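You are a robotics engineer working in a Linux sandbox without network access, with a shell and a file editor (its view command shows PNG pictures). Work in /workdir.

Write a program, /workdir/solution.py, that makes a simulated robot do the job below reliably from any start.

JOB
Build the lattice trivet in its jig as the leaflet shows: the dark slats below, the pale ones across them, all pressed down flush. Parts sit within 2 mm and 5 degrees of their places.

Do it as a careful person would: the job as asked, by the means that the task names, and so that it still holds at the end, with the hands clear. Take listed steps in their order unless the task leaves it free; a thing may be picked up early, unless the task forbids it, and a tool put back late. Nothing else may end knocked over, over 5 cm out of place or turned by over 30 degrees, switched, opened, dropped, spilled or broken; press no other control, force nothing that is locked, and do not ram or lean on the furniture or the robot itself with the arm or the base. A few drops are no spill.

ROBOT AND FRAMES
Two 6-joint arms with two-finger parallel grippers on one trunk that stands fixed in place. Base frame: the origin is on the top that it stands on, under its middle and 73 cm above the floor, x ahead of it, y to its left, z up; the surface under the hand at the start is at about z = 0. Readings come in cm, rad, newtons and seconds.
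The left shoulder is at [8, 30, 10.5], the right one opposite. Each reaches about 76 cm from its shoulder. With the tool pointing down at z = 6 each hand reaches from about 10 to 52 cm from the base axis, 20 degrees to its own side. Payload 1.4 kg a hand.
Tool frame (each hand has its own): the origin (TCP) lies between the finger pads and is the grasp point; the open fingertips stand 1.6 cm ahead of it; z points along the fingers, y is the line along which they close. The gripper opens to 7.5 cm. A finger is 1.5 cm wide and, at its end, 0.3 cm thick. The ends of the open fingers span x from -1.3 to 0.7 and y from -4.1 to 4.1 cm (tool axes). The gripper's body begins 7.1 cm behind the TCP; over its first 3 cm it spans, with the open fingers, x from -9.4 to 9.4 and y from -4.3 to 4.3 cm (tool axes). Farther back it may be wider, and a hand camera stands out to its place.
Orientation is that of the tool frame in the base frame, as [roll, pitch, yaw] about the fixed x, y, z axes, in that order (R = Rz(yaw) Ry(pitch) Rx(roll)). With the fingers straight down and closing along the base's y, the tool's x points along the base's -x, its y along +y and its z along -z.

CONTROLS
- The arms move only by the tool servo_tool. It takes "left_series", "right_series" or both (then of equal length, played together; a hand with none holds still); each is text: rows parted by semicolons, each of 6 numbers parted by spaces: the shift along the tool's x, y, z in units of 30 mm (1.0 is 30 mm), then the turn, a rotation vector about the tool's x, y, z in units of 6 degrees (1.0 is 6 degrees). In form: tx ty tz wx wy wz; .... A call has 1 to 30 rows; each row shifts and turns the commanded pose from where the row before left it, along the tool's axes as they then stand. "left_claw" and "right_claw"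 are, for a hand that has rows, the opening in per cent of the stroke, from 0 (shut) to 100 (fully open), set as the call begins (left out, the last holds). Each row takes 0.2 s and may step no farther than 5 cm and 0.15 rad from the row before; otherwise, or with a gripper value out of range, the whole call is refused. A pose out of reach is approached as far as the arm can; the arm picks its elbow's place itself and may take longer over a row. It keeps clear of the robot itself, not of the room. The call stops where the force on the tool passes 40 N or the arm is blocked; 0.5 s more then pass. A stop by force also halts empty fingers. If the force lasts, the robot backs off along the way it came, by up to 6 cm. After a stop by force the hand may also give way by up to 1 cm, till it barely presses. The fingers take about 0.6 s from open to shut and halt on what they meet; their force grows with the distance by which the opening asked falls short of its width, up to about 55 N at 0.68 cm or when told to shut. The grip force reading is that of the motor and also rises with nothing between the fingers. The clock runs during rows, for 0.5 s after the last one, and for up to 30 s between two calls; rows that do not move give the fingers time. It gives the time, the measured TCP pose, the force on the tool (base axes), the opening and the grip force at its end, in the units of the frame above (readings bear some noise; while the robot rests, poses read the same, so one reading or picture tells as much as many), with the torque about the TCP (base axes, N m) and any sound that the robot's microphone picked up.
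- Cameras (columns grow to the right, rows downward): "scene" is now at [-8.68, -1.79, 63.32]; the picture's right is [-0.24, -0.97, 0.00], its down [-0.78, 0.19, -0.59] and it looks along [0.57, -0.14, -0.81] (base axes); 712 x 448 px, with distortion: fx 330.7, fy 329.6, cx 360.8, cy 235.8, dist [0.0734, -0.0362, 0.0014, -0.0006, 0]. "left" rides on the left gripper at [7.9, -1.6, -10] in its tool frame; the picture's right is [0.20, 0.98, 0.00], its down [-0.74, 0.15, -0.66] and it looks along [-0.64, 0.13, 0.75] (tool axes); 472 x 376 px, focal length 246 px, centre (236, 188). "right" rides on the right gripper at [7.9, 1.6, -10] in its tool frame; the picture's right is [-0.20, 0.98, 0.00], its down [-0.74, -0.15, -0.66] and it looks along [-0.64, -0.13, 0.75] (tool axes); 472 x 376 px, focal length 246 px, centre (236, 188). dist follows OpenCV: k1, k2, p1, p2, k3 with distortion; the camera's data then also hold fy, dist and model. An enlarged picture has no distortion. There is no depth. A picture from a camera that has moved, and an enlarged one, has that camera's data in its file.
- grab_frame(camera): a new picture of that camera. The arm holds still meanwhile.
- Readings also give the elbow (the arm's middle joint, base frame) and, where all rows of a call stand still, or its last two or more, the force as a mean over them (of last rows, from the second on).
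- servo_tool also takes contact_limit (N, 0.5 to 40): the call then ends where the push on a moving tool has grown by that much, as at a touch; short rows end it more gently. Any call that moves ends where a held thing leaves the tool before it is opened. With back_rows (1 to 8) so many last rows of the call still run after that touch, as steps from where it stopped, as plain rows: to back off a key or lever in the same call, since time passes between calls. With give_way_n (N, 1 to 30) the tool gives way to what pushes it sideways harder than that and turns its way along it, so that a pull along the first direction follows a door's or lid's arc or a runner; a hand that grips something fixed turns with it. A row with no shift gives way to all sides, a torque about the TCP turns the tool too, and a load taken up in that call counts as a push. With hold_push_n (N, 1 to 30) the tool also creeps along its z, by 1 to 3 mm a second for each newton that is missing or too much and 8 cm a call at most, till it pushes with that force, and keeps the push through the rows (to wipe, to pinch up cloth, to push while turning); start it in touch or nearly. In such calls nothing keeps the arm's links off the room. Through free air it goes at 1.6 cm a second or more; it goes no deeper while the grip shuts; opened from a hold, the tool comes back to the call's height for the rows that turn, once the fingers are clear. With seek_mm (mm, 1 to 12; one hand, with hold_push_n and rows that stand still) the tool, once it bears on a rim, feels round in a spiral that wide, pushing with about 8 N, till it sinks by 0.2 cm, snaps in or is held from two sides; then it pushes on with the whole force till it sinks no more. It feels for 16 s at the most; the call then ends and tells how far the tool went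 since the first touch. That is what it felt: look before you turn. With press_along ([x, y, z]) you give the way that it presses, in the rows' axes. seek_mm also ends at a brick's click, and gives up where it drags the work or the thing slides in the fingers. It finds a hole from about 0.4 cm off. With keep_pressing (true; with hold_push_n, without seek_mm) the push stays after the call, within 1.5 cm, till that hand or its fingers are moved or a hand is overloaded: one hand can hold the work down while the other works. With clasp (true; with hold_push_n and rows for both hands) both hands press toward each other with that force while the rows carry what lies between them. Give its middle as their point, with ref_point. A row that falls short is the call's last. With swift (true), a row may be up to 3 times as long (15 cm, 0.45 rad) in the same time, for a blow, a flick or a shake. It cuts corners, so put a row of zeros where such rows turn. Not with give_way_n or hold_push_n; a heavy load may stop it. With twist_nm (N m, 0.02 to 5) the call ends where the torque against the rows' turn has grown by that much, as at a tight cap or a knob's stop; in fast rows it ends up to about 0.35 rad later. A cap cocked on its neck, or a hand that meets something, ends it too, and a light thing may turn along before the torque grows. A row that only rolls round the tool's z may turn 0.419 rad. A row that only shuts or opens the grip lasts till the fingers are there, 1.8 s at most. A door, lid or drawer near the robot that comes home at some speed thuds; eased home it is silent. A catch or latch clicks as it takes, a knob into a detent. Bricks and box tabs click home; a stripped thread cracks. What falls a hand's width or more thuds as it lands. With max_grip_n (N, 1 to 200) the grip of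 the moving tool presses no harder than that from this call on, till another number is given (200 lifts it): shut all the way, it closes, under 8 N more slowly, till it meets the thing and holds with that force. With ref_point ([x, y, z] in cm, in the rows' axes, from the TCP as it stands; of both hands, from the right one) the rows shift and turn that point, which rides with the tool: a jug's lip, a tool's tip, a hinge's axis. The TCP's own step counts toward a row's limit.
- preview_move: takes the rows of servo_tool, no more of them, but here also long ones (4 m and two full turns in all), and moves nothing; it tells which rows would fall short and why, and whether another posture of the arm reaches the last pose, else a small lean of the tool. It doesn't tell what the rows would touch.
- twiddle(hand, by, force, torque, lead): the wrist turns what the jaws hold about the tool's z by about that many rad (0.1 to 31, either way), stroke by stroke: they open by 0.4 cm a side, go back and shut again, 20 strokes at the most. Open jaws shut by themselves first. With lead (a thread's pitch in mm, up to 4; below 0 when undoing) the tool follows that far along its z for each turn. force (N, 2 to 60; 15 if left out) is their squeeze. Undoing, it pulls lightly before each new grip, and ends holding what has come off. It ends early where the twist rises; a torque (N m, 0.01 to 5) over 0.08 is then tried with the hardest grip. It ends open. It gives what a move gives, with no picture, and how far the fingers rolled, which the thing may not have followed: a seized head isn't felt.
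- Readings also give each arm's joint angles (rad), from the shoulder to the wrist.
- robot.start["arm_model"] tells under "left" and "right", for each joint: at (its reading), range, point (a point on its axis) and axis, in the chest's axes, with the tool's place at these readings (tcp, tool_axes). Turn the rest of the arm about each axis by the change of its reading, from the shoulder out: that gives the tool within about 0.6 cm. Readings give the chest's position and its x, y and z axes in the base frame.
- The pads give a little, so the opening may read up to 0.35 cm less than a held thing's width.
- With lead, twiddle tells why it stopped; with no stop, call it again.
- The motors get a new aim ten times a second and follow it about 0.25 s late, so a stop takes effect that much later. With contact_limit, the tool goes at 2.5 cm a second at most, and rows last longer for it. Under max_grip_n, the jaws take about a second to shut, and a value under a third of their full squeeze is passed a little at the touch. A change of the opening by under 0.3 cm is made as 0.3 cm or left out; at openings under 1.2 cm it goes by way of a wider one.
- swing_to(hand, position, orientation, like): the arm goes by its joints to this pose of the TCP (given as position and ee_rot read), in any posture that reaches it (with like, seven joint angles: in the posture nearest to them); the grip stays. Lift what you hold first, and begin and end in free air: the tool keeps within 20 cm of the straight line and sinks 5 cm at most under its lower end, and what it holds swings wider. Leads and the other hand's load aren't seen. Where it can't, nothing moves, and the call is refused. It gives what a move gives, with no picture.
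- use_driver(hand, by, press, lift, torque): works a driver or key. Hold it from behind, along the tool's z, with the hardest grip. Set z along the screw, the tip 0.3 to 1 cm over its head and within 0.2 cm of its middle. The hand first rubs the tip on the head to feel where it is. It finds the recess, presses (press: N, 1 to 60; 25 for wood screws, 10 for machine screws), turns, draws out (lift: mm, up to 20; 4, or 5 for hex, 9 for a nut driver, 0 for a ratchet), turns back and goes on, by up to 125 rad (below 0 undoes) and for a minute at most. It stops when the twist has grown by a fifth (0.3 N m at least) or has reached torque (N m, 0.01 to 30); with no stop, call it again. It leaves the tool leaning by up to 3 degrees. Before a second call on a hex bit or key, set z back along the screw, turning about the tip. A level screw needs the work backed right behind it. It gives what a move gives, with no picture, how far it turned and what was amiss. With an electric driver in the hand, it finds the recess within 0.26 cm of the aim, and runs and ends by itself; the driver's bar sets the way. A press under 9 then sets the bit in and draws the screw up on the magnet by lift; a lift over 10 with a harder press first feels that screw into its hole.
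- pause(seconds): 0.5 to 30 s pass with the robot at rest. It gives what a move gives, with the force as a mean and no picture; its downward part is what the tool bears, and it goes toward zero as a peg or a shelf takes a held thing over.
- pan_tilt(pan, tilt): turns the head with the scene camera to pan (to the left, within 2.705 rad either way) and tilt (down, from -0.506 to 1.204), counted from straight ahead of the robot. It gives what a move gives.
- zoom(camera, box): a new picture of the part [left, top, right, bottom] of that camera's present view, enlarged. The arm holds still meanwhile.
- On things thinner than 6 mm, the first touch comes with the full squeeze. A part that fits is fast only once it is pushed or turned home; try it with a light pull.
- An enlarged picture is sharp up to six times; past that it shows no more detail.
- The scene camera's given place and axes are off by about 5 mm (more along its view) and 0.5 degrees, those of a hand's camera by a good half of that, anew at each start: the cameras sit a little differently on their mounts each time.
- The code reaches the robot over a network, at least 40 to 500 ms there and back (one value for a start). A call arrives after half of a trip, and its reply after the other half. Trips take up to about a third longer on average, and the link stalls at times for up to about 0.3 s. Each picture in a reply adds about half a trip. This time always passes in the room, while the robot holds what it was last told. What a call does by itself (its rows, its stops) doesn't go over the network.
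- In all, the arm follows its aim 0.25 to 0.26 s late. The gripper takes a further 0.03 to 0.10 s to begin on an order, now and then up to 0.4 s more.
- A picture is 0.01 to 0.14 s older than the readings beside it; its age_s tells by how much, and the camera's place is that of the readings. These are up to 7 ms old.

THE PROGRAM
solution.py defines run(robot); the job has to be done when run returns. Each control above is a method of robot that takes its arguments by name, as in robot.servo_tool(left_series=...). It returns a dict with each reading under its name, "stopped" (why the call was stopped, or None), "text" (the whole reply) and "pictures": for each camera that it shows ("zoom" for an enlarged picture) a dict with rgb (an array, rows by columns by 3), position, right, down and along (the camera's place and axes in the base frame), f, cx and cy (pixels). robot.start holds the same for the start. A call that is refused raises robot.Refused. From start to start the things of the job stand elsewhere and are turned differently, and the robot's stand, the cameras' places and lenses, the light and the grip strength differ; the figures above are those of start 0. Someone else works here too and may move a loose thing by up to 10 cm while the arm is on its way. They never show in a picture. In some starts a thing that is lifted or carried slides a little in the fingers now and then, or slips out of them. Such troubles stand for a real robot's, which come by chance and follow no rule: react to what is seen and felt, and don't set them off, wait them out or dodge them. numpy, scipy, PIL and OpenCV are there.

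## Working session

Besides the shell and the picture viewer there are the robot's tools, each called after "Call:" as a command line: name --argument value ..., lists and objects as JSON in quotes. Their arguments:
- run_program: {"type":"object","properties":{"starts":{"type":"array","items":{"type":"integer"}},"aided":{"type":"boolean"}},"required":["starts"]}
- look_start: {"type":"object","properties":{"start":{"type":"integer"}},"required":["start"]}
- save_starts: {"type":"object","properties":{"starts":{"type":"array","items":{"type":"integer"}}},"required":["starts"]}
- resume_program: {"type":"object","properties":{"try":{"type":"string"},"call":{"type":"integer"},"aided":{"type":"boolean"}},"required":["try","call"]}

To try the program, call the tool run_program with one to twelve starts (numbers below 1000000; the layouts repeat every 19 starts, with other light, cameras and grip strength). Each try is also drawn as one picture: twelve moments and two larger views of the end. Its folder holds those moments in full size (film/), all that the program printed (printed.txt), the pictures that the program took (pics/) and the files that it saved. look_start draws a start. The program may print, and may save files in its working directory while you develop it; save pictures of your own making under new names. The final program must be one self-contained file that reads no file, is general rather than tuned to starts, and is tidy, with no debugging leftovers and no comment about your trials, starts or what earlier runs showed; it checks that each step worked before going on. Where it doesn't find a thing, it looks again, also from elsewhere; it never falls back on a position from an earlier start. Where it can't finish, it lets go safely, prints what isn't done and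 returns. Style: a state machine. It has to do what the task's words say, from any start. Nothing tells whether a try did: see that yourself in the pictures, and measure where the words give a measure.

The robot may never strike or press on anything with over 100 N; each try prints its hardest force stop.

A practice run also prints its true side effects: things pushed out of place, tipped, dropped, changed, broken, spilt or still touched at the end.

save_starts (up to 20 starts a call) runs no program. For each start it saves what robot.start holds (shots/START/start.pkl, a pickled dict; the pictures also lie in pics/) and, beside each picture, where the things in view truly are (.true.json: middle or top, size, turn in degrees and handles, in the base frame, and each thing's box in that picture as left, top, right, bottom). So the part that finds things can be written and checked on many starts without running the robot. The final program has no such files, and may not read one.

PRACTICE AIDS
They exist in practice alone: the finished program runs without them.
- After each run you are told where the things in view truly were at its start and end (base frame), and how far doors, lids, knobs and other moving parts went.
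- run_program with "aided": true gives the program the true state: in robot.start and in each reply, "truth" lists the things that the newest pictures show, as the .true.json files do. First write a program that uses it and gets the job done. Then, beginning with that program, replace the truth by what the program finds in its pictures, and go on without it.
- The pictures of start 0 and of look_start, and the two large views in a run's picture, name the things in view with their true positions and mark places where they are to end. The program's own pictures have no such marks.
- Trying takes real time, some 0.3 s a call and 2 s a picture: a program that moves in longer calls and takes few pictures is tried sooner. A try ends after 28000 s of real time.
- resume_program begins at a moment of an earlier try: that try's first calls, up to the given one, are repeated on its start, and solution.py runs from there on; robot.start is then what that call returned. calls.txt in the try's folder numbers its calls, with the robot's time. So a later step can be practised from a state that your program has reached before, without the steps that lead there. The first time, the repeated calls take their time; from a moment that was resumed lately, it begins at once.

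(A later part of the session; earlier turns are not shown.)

```bash
cd /workdir; cat src/10_geometry* src/20_vision*
```

```text
"""Builds the lattice trivet in its jig.

Lengths are in cm, angles in rad and poses are 4 x 4 matrices. The head camera
finds the jig and the slats, each arm is calibrated against the jig with its
hand camera, and a state machine (class Job) then sets one slat after another.
"""
import contextlib
import itertools
from collections import namedtuple

import cv2
import numpy as np
from scipy.optimize import least_squares
from scipy.spatial.transform import Rotation

# ------------------------------------------------------------------ geometry

EX, EY, EZ = np.eye(3)
DEG = np.pi / 180


def rot(axis, angle):
    """Rotation matrix about the axis 'x', 'y' or 'z'."""
    c, s = np.cos(angle), np.sin(angle)
    i, j = {'x': (1, 2), 'y': (2, 0), 'z': (0, 1)}[axis]
    R = np.eye(3)
    R[i, i], R[i, j], R[j, i], R[j, j] = c, -s, s, c
    return R


def pose(position=(0, 0, 0), R=None):
    T = np.eye(4)
    T[:3, 3] = position
    if R is not None:
        T[:3, :3] = R
    return T


def turn(axis, angle):
    return pose(R=rot(axis, angle))


HALF_TURN = turn('z', np.pi)


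def inv(T):
    return pose(-T[:3, :3].T @ T[:3, 3], T[:3, :3].T)


def apply(T, points):
    return np.asarray(points) @ T[:3, :3].T + T[:3, 3]


def from_vector(d):
    """Pose from a shift and a rotation vector."""
    return pose(d[:3], cv2.Rodrigues(np.array(d[3:], float))[0])


def to_vector(T):
    return np.r_[T[:3, 3], Rotation.from_matrix(T[:3, :3]).as_rotvec()]


def unit(v):
    return v / np.maximum(np.linalg.norm(v, axis=-1, keepdims=True), 1e-9)


def heading(T):
    return np.arctan2(T[1, 0], T[0, 0])


def levelled(T, z):
    return pose([T[0, 3], T[1, 3], z], rot('z', heading(T)))


def box_distance(points, boxes):
    """Signed distance of each point from the nearest of the boxes (low, high corner)."""
    q = np.maximum(boxes[:, 0] - points[:, None], points[:, None] - boxes[:, 1])
    return (np.linalg.norm(np.maximum(q, 0), axis=2) + np.minimum(q.max(2), 0)).min(1)


def crosses(starts, ends, boxes):
    """Whether each segment passes through one of the boxes."""
    way = (ends - starts)[:, None] + 1e-9
    a, b = (boxes[:, 0] - starts[:, None]) / way, (boxes[:, 1] - starts[:, None]) / way
    enter, leave = np.minimum(a, b).max(2), np.maximum(a, b).min(2)
    return ((enter < leave) & (leave > 0) & (enter < 1)).any(1)


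# -------------------------------------------------------------------- models

THICK, HIGH, NOTCH, PITCH = 1.2, 2.2, 1.3, 4.0
JIG_TOP, GROOVE_DEPTH, BOARD_TOP = 3.9, 0.5, 0.9


class Shape:
    """A rigid thing: points on its edges, to find it, and boxes that fill it.

    An edge is given by its ends, the normals of its two faces and its bevel.
    A bevel has two borders; the points of an edge stand for them by turns.
    """

    def __init__(self, look, edges, boxes, spacing=0.4):
        rows = []
        for p, q, face_a, face_b, bevel in edges:
            p, q = np.array(p, float), np.array(q, float)
            length = np.linalg.norm(q - p)
            count = max(4 if abs(p[1] - q[1]) == THICK else 1, round((length - 0.3) / spacing))
            for k in range(count):
                point = p + (0.15 + (k + 0.5) / count * (length - 0.3)) * unit(q - p)
                rows.append(np.r_[point, unit(q - p), face_a, face_b, bevel, k % 2])
        self.look, self.edges, self.boxes = look, np.array(rows), np.array(boxes, float)


class Slat(Shape):
    """A kind of slat. Its x runs along it; its z points up in the finished trivet."""

    def __init__(self, name, look, length, notches):
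        self.name, self.length = name, length
        self.notches = (np.arange(notches) - (notches - 1) / 2) * PITCH
        up = 1 if look == 'dark' else -1
        cuts = np.r_[-length / 2, (self.notches[:, None] + [-NOTCH / 2, NOTCH / 2]).ravel(), length / 2]
        profile = [(cuts[0], -1)]
        for i in range(len(cuts) - 1):
            profile += [(cuts[i], 1 - i % 2), (cuts[i + 1], 1 - i % 2)]
        profile = np.array([(x, 0, z * up * HIGH / 2) for x, z in profile + [(cuts[-1], -1)]])
        ahead = np.roll(profile, -1, 0)
        normals = up * np.cross(unit(ahead - profile), EY)
        edges = []
        for p, q, normal, before in zip(profile, ahead, normals, np.roll(normals, 1, 0)):
            for side in (-EY, EY):
                edges.append((p + side * THICK / 2, q + side * THICK / 2, normal, side, 0.08))
            if p[2]:
                edges.append((p - EY * THICK / 2, p + EY * THICK / 2, normal, before, 0.12))
        spans = [(cuts[0], cuts[-1], -up)] + [(a, b, up) for a, b in cuts.reshape(-1, 2)]
        boxes = [[(a, -THICK / 2, min(0, z * HIGH / 2)), (b, THICK / 2, max(0, z * HIGH / 2))] for a, b, z in spans]
        super().__init__(look, edges, boxes)
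        self.upper_part = Shape(look, [e for e in edges if e[0][2] + e[1][2] > -HIGH / 2 - 0.1], boxes)


LONG_DARK = Slat('long dark slat', 'dark', 21.0, 5)
SHORT_DARK = Slat('short dark slat', 'dark', 13.5, 3)
LONG_PALE = Slat('long pale slat', 'pale', 17.5, 4)
SHORT_PALE = Slat('short pale slat', 'pale', 9.5, 2)


class Slot:
    """The place of a slat in the jig's frame, and the leaflet's step that fills it.

    A slat that is a little off its place is caught at the height 'catch' above it.
    """

    def __init__(self, step, kind, place):
        self.step, self.kind, self.pose = step, kind, place
        self.catch = GROOVE_DEPTH if kind.look == 'dark' else HIGH / 2


SEAT = HIGH / 2 - GROOVE_DEPTH
SLOTS = ([Slot(step, kind, pose([0, v, SEAT]))
          for step, kind, v in ((1, LONG_DARK, -2), (1, LONG_DARK, 2), (2, SHORT_DARK, -6), (2, SHORT_DARK, 6))]
         + [Slot(step, kind, pose([u, 0, SEAT], rot('z', np.pi / 2)))
            for step, kind, u in ((3, LONG_PALE, 0), (4, LONG_PALE, -4), (4, LONG_PALE, 4),
                                  (5, SHORT_PALE, -8), (5, SHORT_PALE, 8))])


def rim(x, y, half_x, half_y, outward=1):
    """The four upper edges of a block (outward = 1) or of a pocket (-1)."""
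    corners = np.array([(x + i * half_x, y + j * half_y, 0) for i, j in ((1, -1), (1, 1), (-1, 1), (-1, -1))])
    return [(p, q, EZ, outward * np.cross(unit(q - p), EZ), 0) for p, q in zip(corners, np.roll(corners, -1, 0))]


def make_jig():
    """The jig; its origin is the middle of its top and its x runs along the dark slats."""
    grooves = np.array([(0, s.pose[1, 3], s.kind.length / 2 + 0.05, 0.65) if s.kind.look == 'dark'
                        else (s.pose[0, 3], 0, 0.8, s.kind.length / 2 + 0.25) for s in SLOTS])
    edges = rim(0, 0, 13, 10.5) + [e for groove in grooves for e in rim(*groove, outward=-1)]
    jig = Shape('jig', edges, [[(-13, -10.5, -JIG_TOP), (13, 10.5, 0)]], spacing=0.5)
    near = (abs(jig.edges[:, None, :2] - grooves[:, :2]) < grooves[:, 2:] + 0.15).all(2)
    jig.edges = jig.edges[near.sum(1) < 2]
    return jig


JIG = make_jig()
BOARD = Shape('board', rim(0, 0, 12.5, 15.5), [[(-12.5, -15.5, -BOARD_TOP), (12.5, 15.5, 0)]], spacing=0.8)
LEAFLET = Shape('leaflet', rim(6, 0, 6, 21)[1:], [[(0, -21, -1), (31, 21, 0)]], spacing=0.8)
LEAFLET_SLOPE = 62 * DEG

Thing = namedtuple('Thing', 'shape pose')


def without(things, thing):
    return [other for other in things if other is not thing]


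def assembly(slots, jig=np.eye(4)):
    """The jig with the slats that sit in these slots."""
    return [Thing(JIG, jig)] + [Thing(slot.kind, jig @ slot.pose) for slot in slots]


# -------------------------------------------------------------------- vision

Fit = namedtuple('Fit', 'pose quality count')
Outline = namedtuple('Outline', 'points pixels inward cues weights')
EDGE_SHIFT = 0.5


def colour_cues(rgb):
    """Brightness, redness and blueness: their differences do not depend on the exposure."""
    logs = np.log(np.maximum(rgb, 0) + 6)
    return logs @ np.float32([[0.2, 3, -1], [0.8, -4.8, 0], [0, 1.8, 1]])


class View:
    """A picture with its camera's pose, in which things are fitted by their edges."""

    def __init__(self, picture, camera):
        self.rgb = picture['rgb'].astype(np.float32)
        self.focal = picture['f']
        self.centre = np.array([picture['cx'], picture['cy']]) - 0.5
        self.camera = camera
        self.hidden = np.zeros(self.rgb.shape[:2], np.uint8)
        self.blurs, self.fields = {}, {}

    def project(self, points, T=np.eye(4)):
        X = apply(inv(self.camera) @ T, points)
        return X[..., :2] / np.maximum(X[..., 2:], 0.5) * self.focal + self.centre

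    def on_plane(self, pixels, z):
        rays = np.c_[(pixels - self.centre) / self.focal, np.ones(len(pixels))] @ self.camera[:3, :3].T
        return self.camera[:3, 3] + rays * ((z - self.camera[2, 3]) / rays[:, 2:])

    def shows(self, pixels):
        size = np.array(self.hidden.shape[::-1])
        ij = np.clip(pixels, 0, size - 1).astype(int)
        return ((pixels > 3) & (pixels < size - 4)).all(-1) & (self.hidden[ij[..., 1], ij[..., 0]] == 0)

    def hide(self, points, margin=3):
        """Leaves out of all fits what lies behind the hull of these points."""
        hull = cv2.convexHull(np.clip(self.project(points), -5000, 5000).round().astype(np.int32))
        cv2.fillConvexPoly(self.hidden, hull, 1)
        cv2.polylines(self.hidden, [hull], True, 1, 2 * margin)
        self.fields = {}

    def blurred(self, sigma):
        if sigma not in self.blurs:
            self.blurs[sigma] = cv2.GaussianBlur(self.rgb, (0, 0), sigma)
        return self.blurs[sigma]

    def field(self, sigma):
        """Smoothed directions in which the three colour cues rise."""
        if sigma not in self.fields:
            cues = colour_cues(self.blurred(1.3))
            gx, gy = (cv2.Sobel(cues, cv2.CV_32F, *d, scale=1 / 8) for d in ((1, 0), (0, 1)))
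            power = gx * gx + gy * gy
            gain = np.sqrt(power) / (power + np.float32([0.03, 0.07, 0.03]) ** 2)
            gain[self.hidden > 0] = 0
            self.fields[sigma] = [cv2.GaussianBlur(g * gain, (0, 0), sigma) for g in (gx, gy)]
        return self.fields[sigma]

    def outline(self, shape, T, others=()):
        """The visible edge points of a thing, and how the colour should change across each.

        A list of things in place of the shape is taken as one rigid whole.
        """
        if isinstance(shape, list):
            parts = [Thing(part.shape, T @ part.pose) for part in shape]
            lines = [self.outline(*part, without(parts, part) + list(others)) for part in parts]
            lines = [line._replace(points=apply(part.pose, line.points)) for line, part in zip(lines, shape)]
            return Outline(*map(np.concatenate, zip(*lines)))
        point, along, face_a, face_b, bevel, border = np.split(shape.edges, [3, 6, 9, 12, 13], 1)
        eye = apply(inv(T), self.camera[:3, 3])
        ray = unit(eye - point)
        front_a, front_b = (ray * face_a).sum(1) > 0, (ray * face_b).sum(1) > 0
        crease = front_a & front_b
        up_a, up_b = face_a @ T[2, :3], face_b @ T[2, :3]
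        first = np.where(crease, up_a >= up_b, front_a)[:, None]
        face, other = np.where(first, face_a, face_b), np.where(first, face_b, face_a)
        across = unit(np.cross(along, ray))
        lean = abs((across * face).sum(1)) - abs((across * other).sum(1))
        share = np.where(crease, border[:, 0] if shape.look == 'pale' else 0.5, lean < 0)[:, None]
        point = point - bevel * (share * face + (1 - share) * other)
        pixels = self.project(point, T)
        keep = (front_a | front_b) & self.shows(pixels)
        inner = shape.boxes + [[0.1], [-0.1]]
        keep &= ~crosses(point, eye, inner)
        for thing in others:
            M = inv(thing.pose) @ T
            keep &= ~crosses(apply(M, point + 0.3 * ray), apply(M, eye), thing.shape.boxes + [[-0.1], [0.1]])
        point, pixels, face, other, along, ray = (a[keep] for a in (point, pixels, face, other, along, ray))
        tangent = unit(self.project(point + 0.01 * along, T) - pixels)
        inward = np.c_[-tangent[:, 1], tangent[:, 0]]
        inward *= np.sign((inward * (self.project(point - 0.01 * other, T) - pixels)).sum(1))[:, None]
        top = face @ T[2, :3] > 0.7
        free = ~crease[keep] & ~crosses(point, point - 30 * ray, inner)
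        cues, weights = np.zeros((len(point), 3), np.float32), np.ones(len(point))
        if shape.look == 'dark':
            cues[free, 1], cues[top & ~free, 0] = 1, 1
            weights[~free] = 0.4
        elif shape.look == 'pale':
            cues[top, 0] = 1
            weights[~top] = 0.5
        else:
            cues[:] = {'jig': (1, 0, 0), 'leaflet': (1, 0, 0), 'board': (0, 0, 1), 'finger': (-1, 0, 0)}[shape.look]
        return Outline(point, pixels, inward, cues, weights)

    def edges_near(self, line, radius):
        """For each outline point, the offset of the likeliest edge in the picture and its merit."""
        sigma = 0.7 if radius < 5 else 1.4
        step, span = 0.7 * sigma, 4
        count = int(2.5 * radius / step) + span
        offsets = np.arange(-count, count + 1) * step
        xy = (line.pixels[:, None] + offsets[:, None] * line.inward[:, None]).astype(np.float32)
        rgb = cv2.remap(self.blurred(sigma), xy, None, cv2.INTER_CUBIC, borderMode=cv2.BORDER_REPLICATE)
        cues = colour_cues(rgb)
        change = cues[:, 2 * span:] - cues[:, :-2 * span]
        contrast = np.where(line.cues.any(1)[:, None], (change * line.cues[:, None]).sum(2), abs(change).max(2))
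        contrast = np.maximum(contrast, 0) ** 2
        slope = np.linalg.norm(rgb[:, 2:] - rgb[:, :-2], axis=2)[:, span - 2:2 - span]
        a, b, c = slope[:, :-2], slope[:, 1:-1], slope[:, 2:]
        merit = ((b >= a) & (b > c)) * contrast / (contrast + 0.12 ** 2) * b / (b + 5)
        found = offsets[span:-span] + step * 0.5 * (a - c) / np.minimum(a - 2 * b + c, -1e-6)
        best = np.arange(len(rgb)), (merit * np.exp(-0.5 * (found / radius) ** 2)).argmax(1)
        return found[best] * (merit[best] > 0), merit[best]

    def jacobian(self, line, T):
        """How far the outline points move across their edges with a small motion of the thing."""
        M = inv(self.camera) @ T
        X = apply(M, line.points)
        g = np.c_[line.inward, -(line.inward * X[:, :2]).sum(1) / X[:, 2]] * self.focal / X[:, 2:] @ M[:3, :3]
        return np.c_[g, np.cross(line.points, g)]

    def search(self, shape, guesses, shifts, others=(), sigma=2.5, keep=3):
        """The best few of the guessed poses, each tried with all the shifts (base frame)."""
        gx, gy = self.field(sigma)
        found = []
        for T in guesses:
            line = self.outline(shape, T, others)
            signed = line.cues.any(1).sum() >= 10
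            use = line.cues.any(1) | ~signed
            if use.sum() < 10:
                continue
            pixels = self.project(apply(T, line.points[use]) + shifts[:, None]).astype(np.float32)
            normals = (line.inward * line.weights[:, None])[use].T.astype(np.float32)[..., None]
            rise = sum(cv2.remap(g, pixels, None, cv2.INTER_NEAREST) * n for g, n in zip((gx, gy), normals))
            score = (rise * line.cues[use]).sum((1, 2)) if signed else abs(rise).max(2).sum(1)
            for _ in range(keep):
                k = score.argmax()
                found.append((score[k] / np.sqrt(use.sum()), pose(shifts[k]) @ T))
                score[np.linalg.norm(shifts - shifts[k], axis=1) < 0.8] = -np.inf
        return [T for _, T in sorted(found, key=lambda f: -f[0])[:keep]]

    def refine(self, shape, T, spread, others=(), radii=(6, 4, 3, 2, 1.5, 1), prior=None):
        """Fits a thing's pose; spread tells how far it may lie from the prior, in its own axes.

        Blur shifts all edges of one sort alike; these shifts are fitted along with the pose.
        """
        prior = T if prior is None else prior
        stiffness = np.diag(1 / np.square(np.r_[spread, [EDGE_SHIFT] * 4]))
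        for radius in radii:
            line = self.outline(shape, T, others)
            if len(line.points) < 10:
                return Fit(T, 0, 0)
            offsets, merit = self.edges_near(line, radius)
            J = np.c_[self.jacobian(line, T), line.cues, ~line.cues.any(1)]
            pull, d = np.r_[to_vector(inv(T) @ prior), np.zeros(4)], np.zeros(10)
            for _ in range(5):
                w = line.weights * merit / (1 + (2 * (offsets - J @ d) / radius) ** 2) ** 2
                d = np.linalg.solve(J.T @ (J * w[:, None]) + stiffness, J.T @ (w * offsets) + stiffness @ pull)
            T = T @ from_vector(d[:6])
        match = merit * np.exp(-0.5 * (offsets - J @ d) ** 2)
        return Fit(T, np.average(match, weights=line.weights), line.weights.sum())

    def across_view(self, reach, step):
        """A grid of shifts at right angles to the line of sight."""
        return grid(self.camera[:3, 0], reach, self.camera[:3, 1], reach, step)


def grid(axis_a, reach_a, axis_b, reach_b, step):
    a, b = np.meshgrid(*(np.arange(-(r // step), r // step + 1) * step for r in (reach_a, reach_b)))
    return a.reshape(-1, 1) * axis_a + b.reshape(-1, 1) * axis_b


def best_fit(fits):
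    return max(fits, key=lambda fit: fit.quality * np.sqrt(fit.count), default=Fit(None, 0, 0))


def simplest_fit(*groups):
    """The best fit of the first group, unless one of a later, bolder group is clearly better."""
    return max(((fit.quality - 0.04 * k, fit) for k, fits in enumerate(groups) for fit in fits), key=lambda f: f[0])[1]


def camera_pose(picture):
    U, _, V = np.linalg.svd(np.c_[picture['right'], picture['down'], picture['along']])
    return pose(picture['position'], U @ V)
```

```bash
cd /workdir; cat src/30_survey*
```

```text
# ------------------------------------------------------- finding the things

CELL = 0.25
AREA = (6, 70, -66, 70)
ROLLS = np.arange(4) * np.pi / 2
BAR_LEVEL = 2.5
GOOD_JIG, GOOD_HELD, GOOD_SLAT, SURE_SLAT = 0.4, 0.35, 0.45, 0.65
FLUSH_BY_HEAD, FLUSH_BY_HAND = 0.28, 0.4


def stitch(tiles, camera, focal=900):
    """One view from several enlargements of the same camera, with their exposures matched."""
    spans = np.array([(np.array([(0, 0), t['rgb'].shape[1::-1]]) - (t['cx'], t['cy'])) * focal / t['f'] for t in tiles])
    low, size = spans[:, 0].min(0), np.ptp(spans.reshape(-1, 2), axis=0).astype(int)
    total, weight = np.zeros((size[1], size[0], 3), np.float32), np.zeros((size[1], size[0]), np.float32)
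    for tile, span in zip(tiles, spans):
        scale = focal / tile['f']
        warp = np.c_[np.eye(2) * scale, span[0] - low + (scale - 1) / 2]
        rgb = cv2.warpAffine(tile['rgb'].astype(np.float32), warp, size, flags=cv2.INTER_CUBIC)
        insets = (np.minimum(np.arange(n), np.arange(n)[::-1]) for n in tile['rgb'].shape[:2])
        fade = np.outer(*(np.clip(inset - 3, 0, 40) for inset in insets))
        share = cv2.warpAffine(fade.astype(np.float32), warp, size)
        both = (share > 1) & (weight > 1)
        if both.any():
            rgb *= np.median((total[both].sum(1) / weight[both] + 1) / (rgb[both].sum(1) + 1))
        total += rgb * share[..., None]
        weight += share
    view = View({'rgb': total / np.maximum(weight, 1e-3)[..., None], 'f': focal, 'cx': -low[0], 'cy': -low[1]}, camera)
    view.hidden = cv2.dilate((weight < 1).astype(np.uint8), np.ones((7, 7)))
    return view


def from_above(view, z):
    """Colour cues of the work area as if seen from above, with the mask of what the view shows."""
    x, y = np.meshgrid(np.arange(*AREA[:2], CELL), np.arange(*AREA[2:], CELL))
    pixels = view.project(np.dstack([x, y, np.full_like(x, z)])).astype(np.float32)
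    return colour_cues(cv2.remap(view.blurred(0.7), pixels, None, cv2.INTER_LINEAR)), view.shows(pixels)


def cell_place(column, row, z):
    return np.array([AREA[0] + column * CELL, AREA[2] + row * CELL, z])


def colour_at(view, points):
    pixels = view.project(points)
    column, row = pixels[view.shows(pixels)].round().astype(int).T
    return np.median(colour_cues(view.blurred(0.7)[row, column]), axis=0) if len(row) else np.full(3, np.nan)


def jig_colour(view, jig):
    line = view.outline(JIG, jig)
    rim_points = line.points[(abs(line.points[:, :2]) > (12.9, 10.4)).any(1)]
    return colour_at(view, apply(jig, rim_points * 0.94))


def fit_jig(view, guess, reach, turns=(0,), seated=(), others=(), spread=(2, 2, 2, 0.1, 0.1, 0.1), keep=4):
    """Fits the jig, together with the slats that sit in it, near a guessed pose."""
    whole, turned = assembly(seated), [guess @ turn('z', a) for a in turns]
    guesses = view.search(whole, turned, view.across_view(reach, 0.25), others, keep=keep)
    return best_fit(view.refine(whole, T, spread, others, radii=(8, 6, 4, 3, 2, 1.5, 1, 1)) for T in guesses)


def best_of_aliases(view, fit, seated=(), others=()):
    """The jig's pattern also fits a pitch off: this tries the neighbouring poses as well."""
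    guesses = [] if fit.pose is None else [fit.pose @ pose(way * PITCH) for way in (EX, -EX, EY, -EY)]
    return best_fit([fit] + [fit_jig(view, T, 1, seated=seated, others=others, keep=1) for T in guesses])


def find_jig(view, seated=(), last=None):
    """The jig is the one large yellowish thing in the work area."""
    cues, shown = from_above(view, JIG_TOP)
    cues -= np.median(cues[shown], axis=0)
    yellow = shown & (cues[..., 2] < -0.12) & (cues[..., 1] < 0.15)
    mass = cv2.GaussianBlur(yellow.astype(np.float32), (0, 0), 6 / CELL)
    fit = fit_jig(view, pose(cell_place(*cv2.minMaxLoc(mass)[3], JIG_TOP)), 6, np.arange(0, 180, 4) * DEG, seated)
    unmoved = [] if last is None else [fit_jig(view, last, 1, seated=seated, keep=1)]
    return best_fit([best_of_aliases(view, fit, seated)] + unmoved)


def find_boards(view, jig):
    cues, shown = from_above(view, BOARD_TOP)
    blue = shown & (cues[..., 2] > jig_colour(view, jig)[2] + 0.5)
    blue = cv2.morphologyEx(blue.astype(np.uint8), cv2.MORPH_OPEN, np.ones((3, 3)))
    mass = cv2.GaussianBlur(blue.astype(np.float32), (0, 0), 8 / CELL)
    boards, others = [], [Thing(JIG, jig)]
    for _ in range(3):
        cell = cv2.minMaxLoc(mass)[3]
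        cv2.circle(mass, cell, int(22 / CELL), 0, -1)
        guesses = [pose(cell_place(*cell, BOARD_TOP), rot('z', a)) for a in np.arange(0, 180, 3) * DEG]
        fit = best_fit(view.refine(BOARD, T, [2, 2, 0.02, 0.002, 0.002, 0.1], others)
                       for T in view.search(BOARD, guesses, grid(EX, 7, EY, 7, 0.4), others))
        if fit.quality > 0.4 and all(np.linalg.norm(fit.pose[:3, 3] - b.pose[:3, 3]) > 20 for b in boards):
            boards.append(fit)
    return [Thing(BOARD, fit.pose) for fit in sorted(boards, key=lambda f: -f.quality * f.count)[:2]]


def find_leaflet(view, jig, things):
    """The leaflet stands somewhere behind the jig, which may hide a part of it."""
    fits = []
    for behind in np.arange(13, 38, 4):
        guesses = [pose([jig[0, 3] + behind, jig[1, 3], 0], rot('z', a) @ rot('y', -LEAFLET_SLOPE))
                   for a in np.arange(-8, 9, 2) * DEG]
        fits += [view.refine(LEAFLET, T, [1, 1, 1, 0.05, 0.05, 0.05], things)
                 for T in view.search(LEAFLET, guesses, grid(EX, 2.1, EY, 16, 0.4), things, keep=2)]
    fit = best_fit(fits)
    return [Thing(LEAFLET, fit.pose)] if fit.quality > 0.55 else []


def ground_under(points, things):
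    """Height of what lies at each of the points: the table or one of the things."""
    z = np.zeros(len(points))
    for thing in things:
        M = inv(thing.pose)
        start, down = apply(M, points * [1, 1, 0])[:, None], M[:3, 2] + 1e-9
        a, b = (thing.shape.boxes[:, 0] - start) / down, (thing.shape.boxes[:, 1] - start) / down
        bottom, top = np.minimum(a, b).max(2), np.maximum(a, b).min(2)
        z = np.maximum(z, np.where(bottom < top, top, 0).max(1))
    return z


def rest_poses(kind, centre, yaw, roll, things):
    """How a slat may come to rest on the things: level, or tipped over an edge."""
    s = np.linspace(-kind.length / 2, kind.length / 2, 41)
    z = ground_under(centre + s[:, None] * rot('z', yaw)[:, 0], things)
    slopes = np.tan(np.r_[0, np.arange(-35, 35.1, 0.5) * DEG])
    heights = (z - slopes[:, None] * s).max(1)
    picks = {np.argmin(heights + slopes * off + 1e-6 * abs(slopes)) for off in (-0.7, 0.7)}
    half = (HIGH if abs(np.cos(roll)) > 0.5 else THICK) / 2
    return [pose([*centre[:2], heights[k] + half], rot('z', yaw) @ rot('y', -np.arctan(slopes[k])) @ rot('x', roll))
            for k in picks]


def slat_map(cues, look, reference):
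    """High where the colour is that of a slat; the reference is the jig's colour in the same camera."""
    light, red, blue = np.moveaxis(cues - reference, -1, 0)
    if look == 'dark':
        return np.clip(red, 0, 0.6) - 0.3 * np.maximum(abs(blue + 0.2) - 0.4, 0)
    return light - np.maximum(red - 0.05, 0) - 1.5 * np.maximum(abs(blue - 0.35) - 0.15, 0)


def bar_scores(view, kind, reference):
    """For each cell of the work area, how much it looks like the middle of such a slat, and at which heading."""
    cues, shown = from_above(view, BAR_LEVEL)
    image = slat_map(cues, kind.look, reference).astype(np.float32)
    half, side, size = round(kind.length / 2 / CELL), round(2.2 / CELL), int(np.hypot(*image.shape))
    best, angles = np.zeros(image.shape, np.float32), np.zeros(image.shape)
    image[~shown] = np.median(image[shown]) if shown.any() else 0
    ground = cv2.medianBlur(np.clip(image * 80 + 160, 0, 255).astype(np.uint8), 49) / np.float32(80) - 2
    image = np.maximum(image, ground)
    for angle in range(0, 180, 3):
        warp = cv2.getRotationMatrix2D((image.shape[1] / 2, image.shape[0] / 2), angle, 1)
        warp[:, 2] += (size - np.array(image.shape[::-1])) / 2
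        strip = cv2.blur(cv2.warpAffine(image, warp, (size, size), borderMode=cv2.BORDER_REPLICATE), (9, 4))
        ridge = strip - np.maximum(np.roll(strip, side, 0), np.roll(strip, -side, 0))
        ridge /= abs(ridge) + 0.4
        beyond = np.maximum(np.roll(ridge, half + 6, 1), np.roll(ridge, -half - 6, 1))
        score = cv2.blur(ridge, (2 * half - 3, 1)) - 0.15 * np.maximum(beyond, 0)
        score = cv2.warpAffine(score, warp, image.shape[::-1], flags=cv2.WARP_INVERSE_MAP | cv2.INTER_LINEAR)
        angles[score > best] = angle * DEG
        best = np.maximum(best, score)
    return best * shown, angles


def strike_out(scores, view, slat):
    ends = view.on_plane(view.project(np.outer([-0.5, 0.5], EX * slat.shape.length), slat.pose), BAR_LEVEL)
    cells = ((ends[:, :2] - AREA[::2]) / CELL).round().astype(int)
    cv2.line(scores, *map(tuple, cells.tolist()), 0, round(3.4 / CELL))


def has_slat_colour(view, kind, T, reference):
    teeth = kind.boxes[1:, :, 0].mean(1)[:, None] + np.linspace(-0.6, 0.6, 5)
    points = apply(T, teeth.reshape(-1, 1) * EX) + EZ * (abs(T[2, 1]) * THICK + abs(T[2, 2]) * HIGH) / 2
    light, red, blue = colour_at(view, points) - reference
    return red > 0.25 and blue > -0.7 if kind.look == 'dark' else red < 0.15 and 0.1 < blue < 0.75 and light > -0.5


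def fit_bar(view, kind, place, yaw, things):
    """The best fit of a slat, in any of its four attitudes, to a bar seen at this place."""
    guesses, fits = [], []
    for level in (0, BOARD_TOP, JIG_TOP, JIG_TOP + SEAT + HIGH / 2):
        for roll in ROLLS:
            half = (HIGH if abs(np.cos(roll)) > 0.5 else THICK) / 2
            centre = view.on_plane(view.project(place[None]), level + half * (1 if kind.look == 'dark' else 1.8))[0]
            guesses += [(roll, T) for T in rest_poses(kind, centre, yaw, roll, things)
                        if abs(T[2, 3] - half - level) < 1.2]
    way = rot('z', yaw)
    shifts = grid(way[:, 0], 2.4, way[:, 1], 1.2, 0.2)
    for roll in ROLLS:
        tried = [T @ pose(R=T[:3, :3].T @ rot('z', a * DEG) @ T[:3, :3])
                 for r, T in guesses if r == roll for a in (-6, -3, 0, 3, 6)]
        for T in view.search(kind, tried, shifts, things, sigma=1.8, keep=2):
            fits.append((view.refine(kind, T, rest_spread(T, 0.4, 0.05), things, radii=(3, 2, 1.5)), roll))
    settled = []
    for fit, roll in sorted(fits, key=lambda f: -f[0].quality * np.sqrt(f[0].count))[:3]:
        pixel = view.project(fit.pose[None, :3, 3])
        for dz in (-0.6, 0, 0.6):
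            centre = view.on_plane(pixel, fit.pose[2, 3] + dz)[0]
            for T in rest_poses(kind, centre, heading(fit.pose), roll, things):
                T[:3, 3] = view.on_plane(pixel, T[2, 3])[0]
                if not any(abs(T - S).max() < 0.01 for S in settled):
                    settled.append(T)
    settled += [T @ turn('x', a * DEG) for T in settled if abs(T[2, 0]) > 0.01 for a in (-12, 12)]
    return best_fit(view.refine(kind, T, rest_spread(T, 0.08, 0.01), things, radii=(4, 3, 2, 1.5, 1)) for T in settled)


def rest_spread(T, height, tilt):
    """The spread for fitting a slat that is free to slide and turn, but hardly to rise or tilt."""
    roll = 0.1 if abs(T[2, 0]) > 0.01 else tilt
    return [1, 1, height, roll, tilt, 0.1] if abs(T[2, 2]) > 0.7 else [1, height, 1, roll, 0.1, tilt]


def overlap(a, b):
    """The share of slat a that runs along slat b."""
    s = np.linspace(-0.5, 0.5, 21)[:, None] * a.shape.length * EX
    return (box_distance(apply(inv(b.pose) @ a.pose, s), b.shape.boxes) < 0.8).mean()


def find_slats(view, wanted, reference, things):
    """Finds the wanted slats (a list of kinds, the long ones first) besides the known things."""
    fits, known = [], [t for t in things if isinstance(t.shape, Slat)]
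    for thing in things:
        if thing.shape is LEAFLET:
            view.hide(apply(thing.pose, [(0, -21, 0), (0, 21, 0), (31, 21, 0), (31, -21, 0)]))
    for kind in dict.fromkeys(wanted):
        scores, angles = bar_scores(view, kind, reference)
        for slat in known + [slat for fit, slat in fits if fit.quality > SURE_SLAT]:
            strike_out(scores, view, slat)
        for _ in range(wanted.count(kind) + 6):
            sure = sum(slat.shape is kind and fit.quality > SURE_SLAT for fit, slat in fits)
            if scores.max() < 0.06 or sure >= wanted.count(kind):
                break
            cell = cv2.minMaxLoc(scores)[3]
            place, yaw = cell_place(*cell, BAR_LEVEL), angles[cell[::-1]]
            cv2.ellipse(scores, cell, (round(4 / CELL), round(1.5 / CELL)), yaw / DEG, 0, 360, 0, -1)
            fit = fit_bar(view, kind, place, yaw, things)
            if fit.quality > GOOD_SLAT and has_slat_colour(view, kind, fit.pose, reference):
                slat = Thing(kind, fit.pose)
                if all(overlap(slat, other) < 0.4 or fit.quality > f.quality for f, other in fits):
                    fits = [(f, o) for f, o in fits if o.shape is not kind or overlap(slat, o) < 0.4] + [(fit, slat)]
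                if fit.quality > SURE_SLAT:
                    strike_out(scores, view, slat)
    found = []
    for _, slat in sorted(fits, key=lambda f: -f[0].quality * f[0].count ** 0.3):
        spare = wanted.count(slat.shape) - sum(t.shape is slat.shape for t in found)
        if spare and all(overlap(slat, t) < 0.4 for t in found + known):
            found.append(slat)
    return found


def fit_lying(view, slat, things):
    """Fits a slat near the place where it was last seen to lie."""
    kind, T = slat
    guesses = [pose(T[:3, 3], rot('z', a * DEG) @ T[:3, :3]) for a in (-3, 0, 3)]
    guesses = view.search(kind, guesses, grid(T[:3, 0], 10, rot('z', heading(T)) @ EY, 1.5, 0.15), things, keep=4)
    fits = [view.refine(kind, G, rest_spread(G, 0.3, 0.03), things) for G in [T] + guesses]
    return simplest_fit(fits[:1], [best_fit(fits)])


def held_spread(T, tool, depth, pitch):
    """The spread for fitting a slat that may have slid and turned between the pads, but stays parallel to them."""
    axes = abs(T[:3, :3].T @ tool[:3, :3])
    return np.r_[axes @ [0.5, 0.05, depth], axes @ [0.01, pitch, 0.008]]


def fit_held(view, slat, tool):
    """Fits the slat in a hand; it is taken to sit as before unless the picture clearly shows otherwise."""
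    kind, T = slat
    firm, free = held_spread(T, tool, 0.05, 0.004), held_spread(T, tool, 0.6, 0.08)
    slid = view.search(kind, [T], grid(T[:3, 0], kind.length / 2, EZ, 0, 0.1))
    pads = tool @ pose(EZ)
    turned = [pads @ turn('y', a * DEG) @ inv(pads) @ T for a in range(-20, 21, 4)]
    displaced = view.search(kind, turned, grid(tool[:3, 0], 4.5, tool[:3, 2], 1.2, 0.15))

    def fits(guesses, spread):
        return [view.refine(kind, G @ pose(EX * step), spread) for G in guesses for step in (-0.25, 0, 0.25)]

    unmoved = fits([T], firm)
    best = best_fit(unmoved)
    least = 0.87 * best.count if best.quality > 0.5 else 0  # a turn must not win just by hiding edges
    bold = [view.refine(kind, G, free) for G in turned] + fits(displaced, free)
    return simplest_fit(unmoved, fits(slid, firm), [fit for fit in bold if fit.count >= least])


def fit_slot(view, slot, jig, others):
    """Fits a slat by its upper edges: either it sits in its slot, or it is caught higher up."""
    shape, T = slot.kind.upper_part, jig @ slot.pose

    def refined(guess, play):
        return view.refine(shape, guess, [play, play, 0.4, 0.02, 0.02, 0.01], others, radii=(4, 3, 2, 1.5, 1))

    def is_possible(fit):
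        """A slat that is shifted along its slot has to ride on what catches it."""
        offsets = end_offsets(slot.kind, fit.pose, T)
        return abs(offsets[0, 0]) < 0.25 or offsets[:, 2].max() > slot.catch - 0.35

    raised = view.search(shape, [T], grid(T[:3, 0], 0.4, EZ, 1, 0.1) + (0.7 + slot.catch) * EZ, others)
    return simplest_fit([refined(T, 0.04)], [fit for fit in (refined(G, 0.1) for G in raised) if is_possible(fit)])


def end_offsets(kind, T, place):
    """How far the ends of a slat at T lie from those of one at the place: along, across and above."""
    ends = np.outer([-0.5, 0.5], EX * kind.length)
    return apply(inv(place) @ T, ends) - ends


def is_seated(fit, slot, jig, limit):
    """Whether a slat sits flush. One that seems to lie too deep is in truth shifted toward the camera."""
    if fit.quality < GOOD_SLAT:
        return False
    offsets = end_offsets(slot.kind, fit.pose, jig @ slot.pose)
    heights = offsets[:, 2]
    return heights.mean() < 0.22 and max(1.4 * abs(offsets[:, :2]).max(), abs(heights).max(), np.ptp(heights)) < limit


class Head:
    """The scene camera; its pose is corrected once, by the jig standing level on the table."""

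    PANS = (0.05, 0.45, -0.35)

    def __init__(self, robot):
        self.robot, self.correction = robot, None

    def look(self, pan):
        """A sharp view of the work area, put together from enlargements."""
        self.robot.pan_tilt(pan=pan, tilt=0.97)
        picture = self.robot.grab_frame(camera='scene')['pictures']['scene']
        whole, tiles = View(picture, camera_pose(picture)), []
        for xs, ys in itertools.product(((8, 36), (32, 62)), ((-62, -18), (-22, 24), (20, 66))):
            pixels = whole.project(list(itertools.product(xs, ys, (0, 5))))
            box = np.clip([pixels.min(0), pixels.max(0)], 0, whole.hidden.shape[::-1]).astype(int)
            if np.ptp(box, axis=0).min() > 40:
                tiles.append(self.robot.zoom(camera='scene', box=box.ravel().tolist())['pictures']['zoom'])
        return stitch(tiles, camera_pose(tiles[0]) @ (pose() if self.correction is None else self.correction))

    def level(self, view, seen, last):
        """Returns the jig's pose, given how it was seen and where it last stood, and corrects the view by it."""
        if last is None:
            true = levelled(seen, JIG_TOP)
            self.correction = inv(view.camera) @ true @ inv(seen) @ view.camera
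        else:
            seen = seen if seen[:3, 0] @ last[:3, 0] > 0 else seen @ HALF_TURN
            true = levelled(pose(view.on_plane(view.project(seen[None, :3, 3]), JIG_TOP)[0], seen[:3, :3]), JIG_TOP)
            if np.linalg.norm(to_vector(inv(last) @ true) * [1, 1, 1, 30, 30, 30]) < 0.7:
                true = last
        view.camera = true @ inv(seen) @ view.camera
        return true
```

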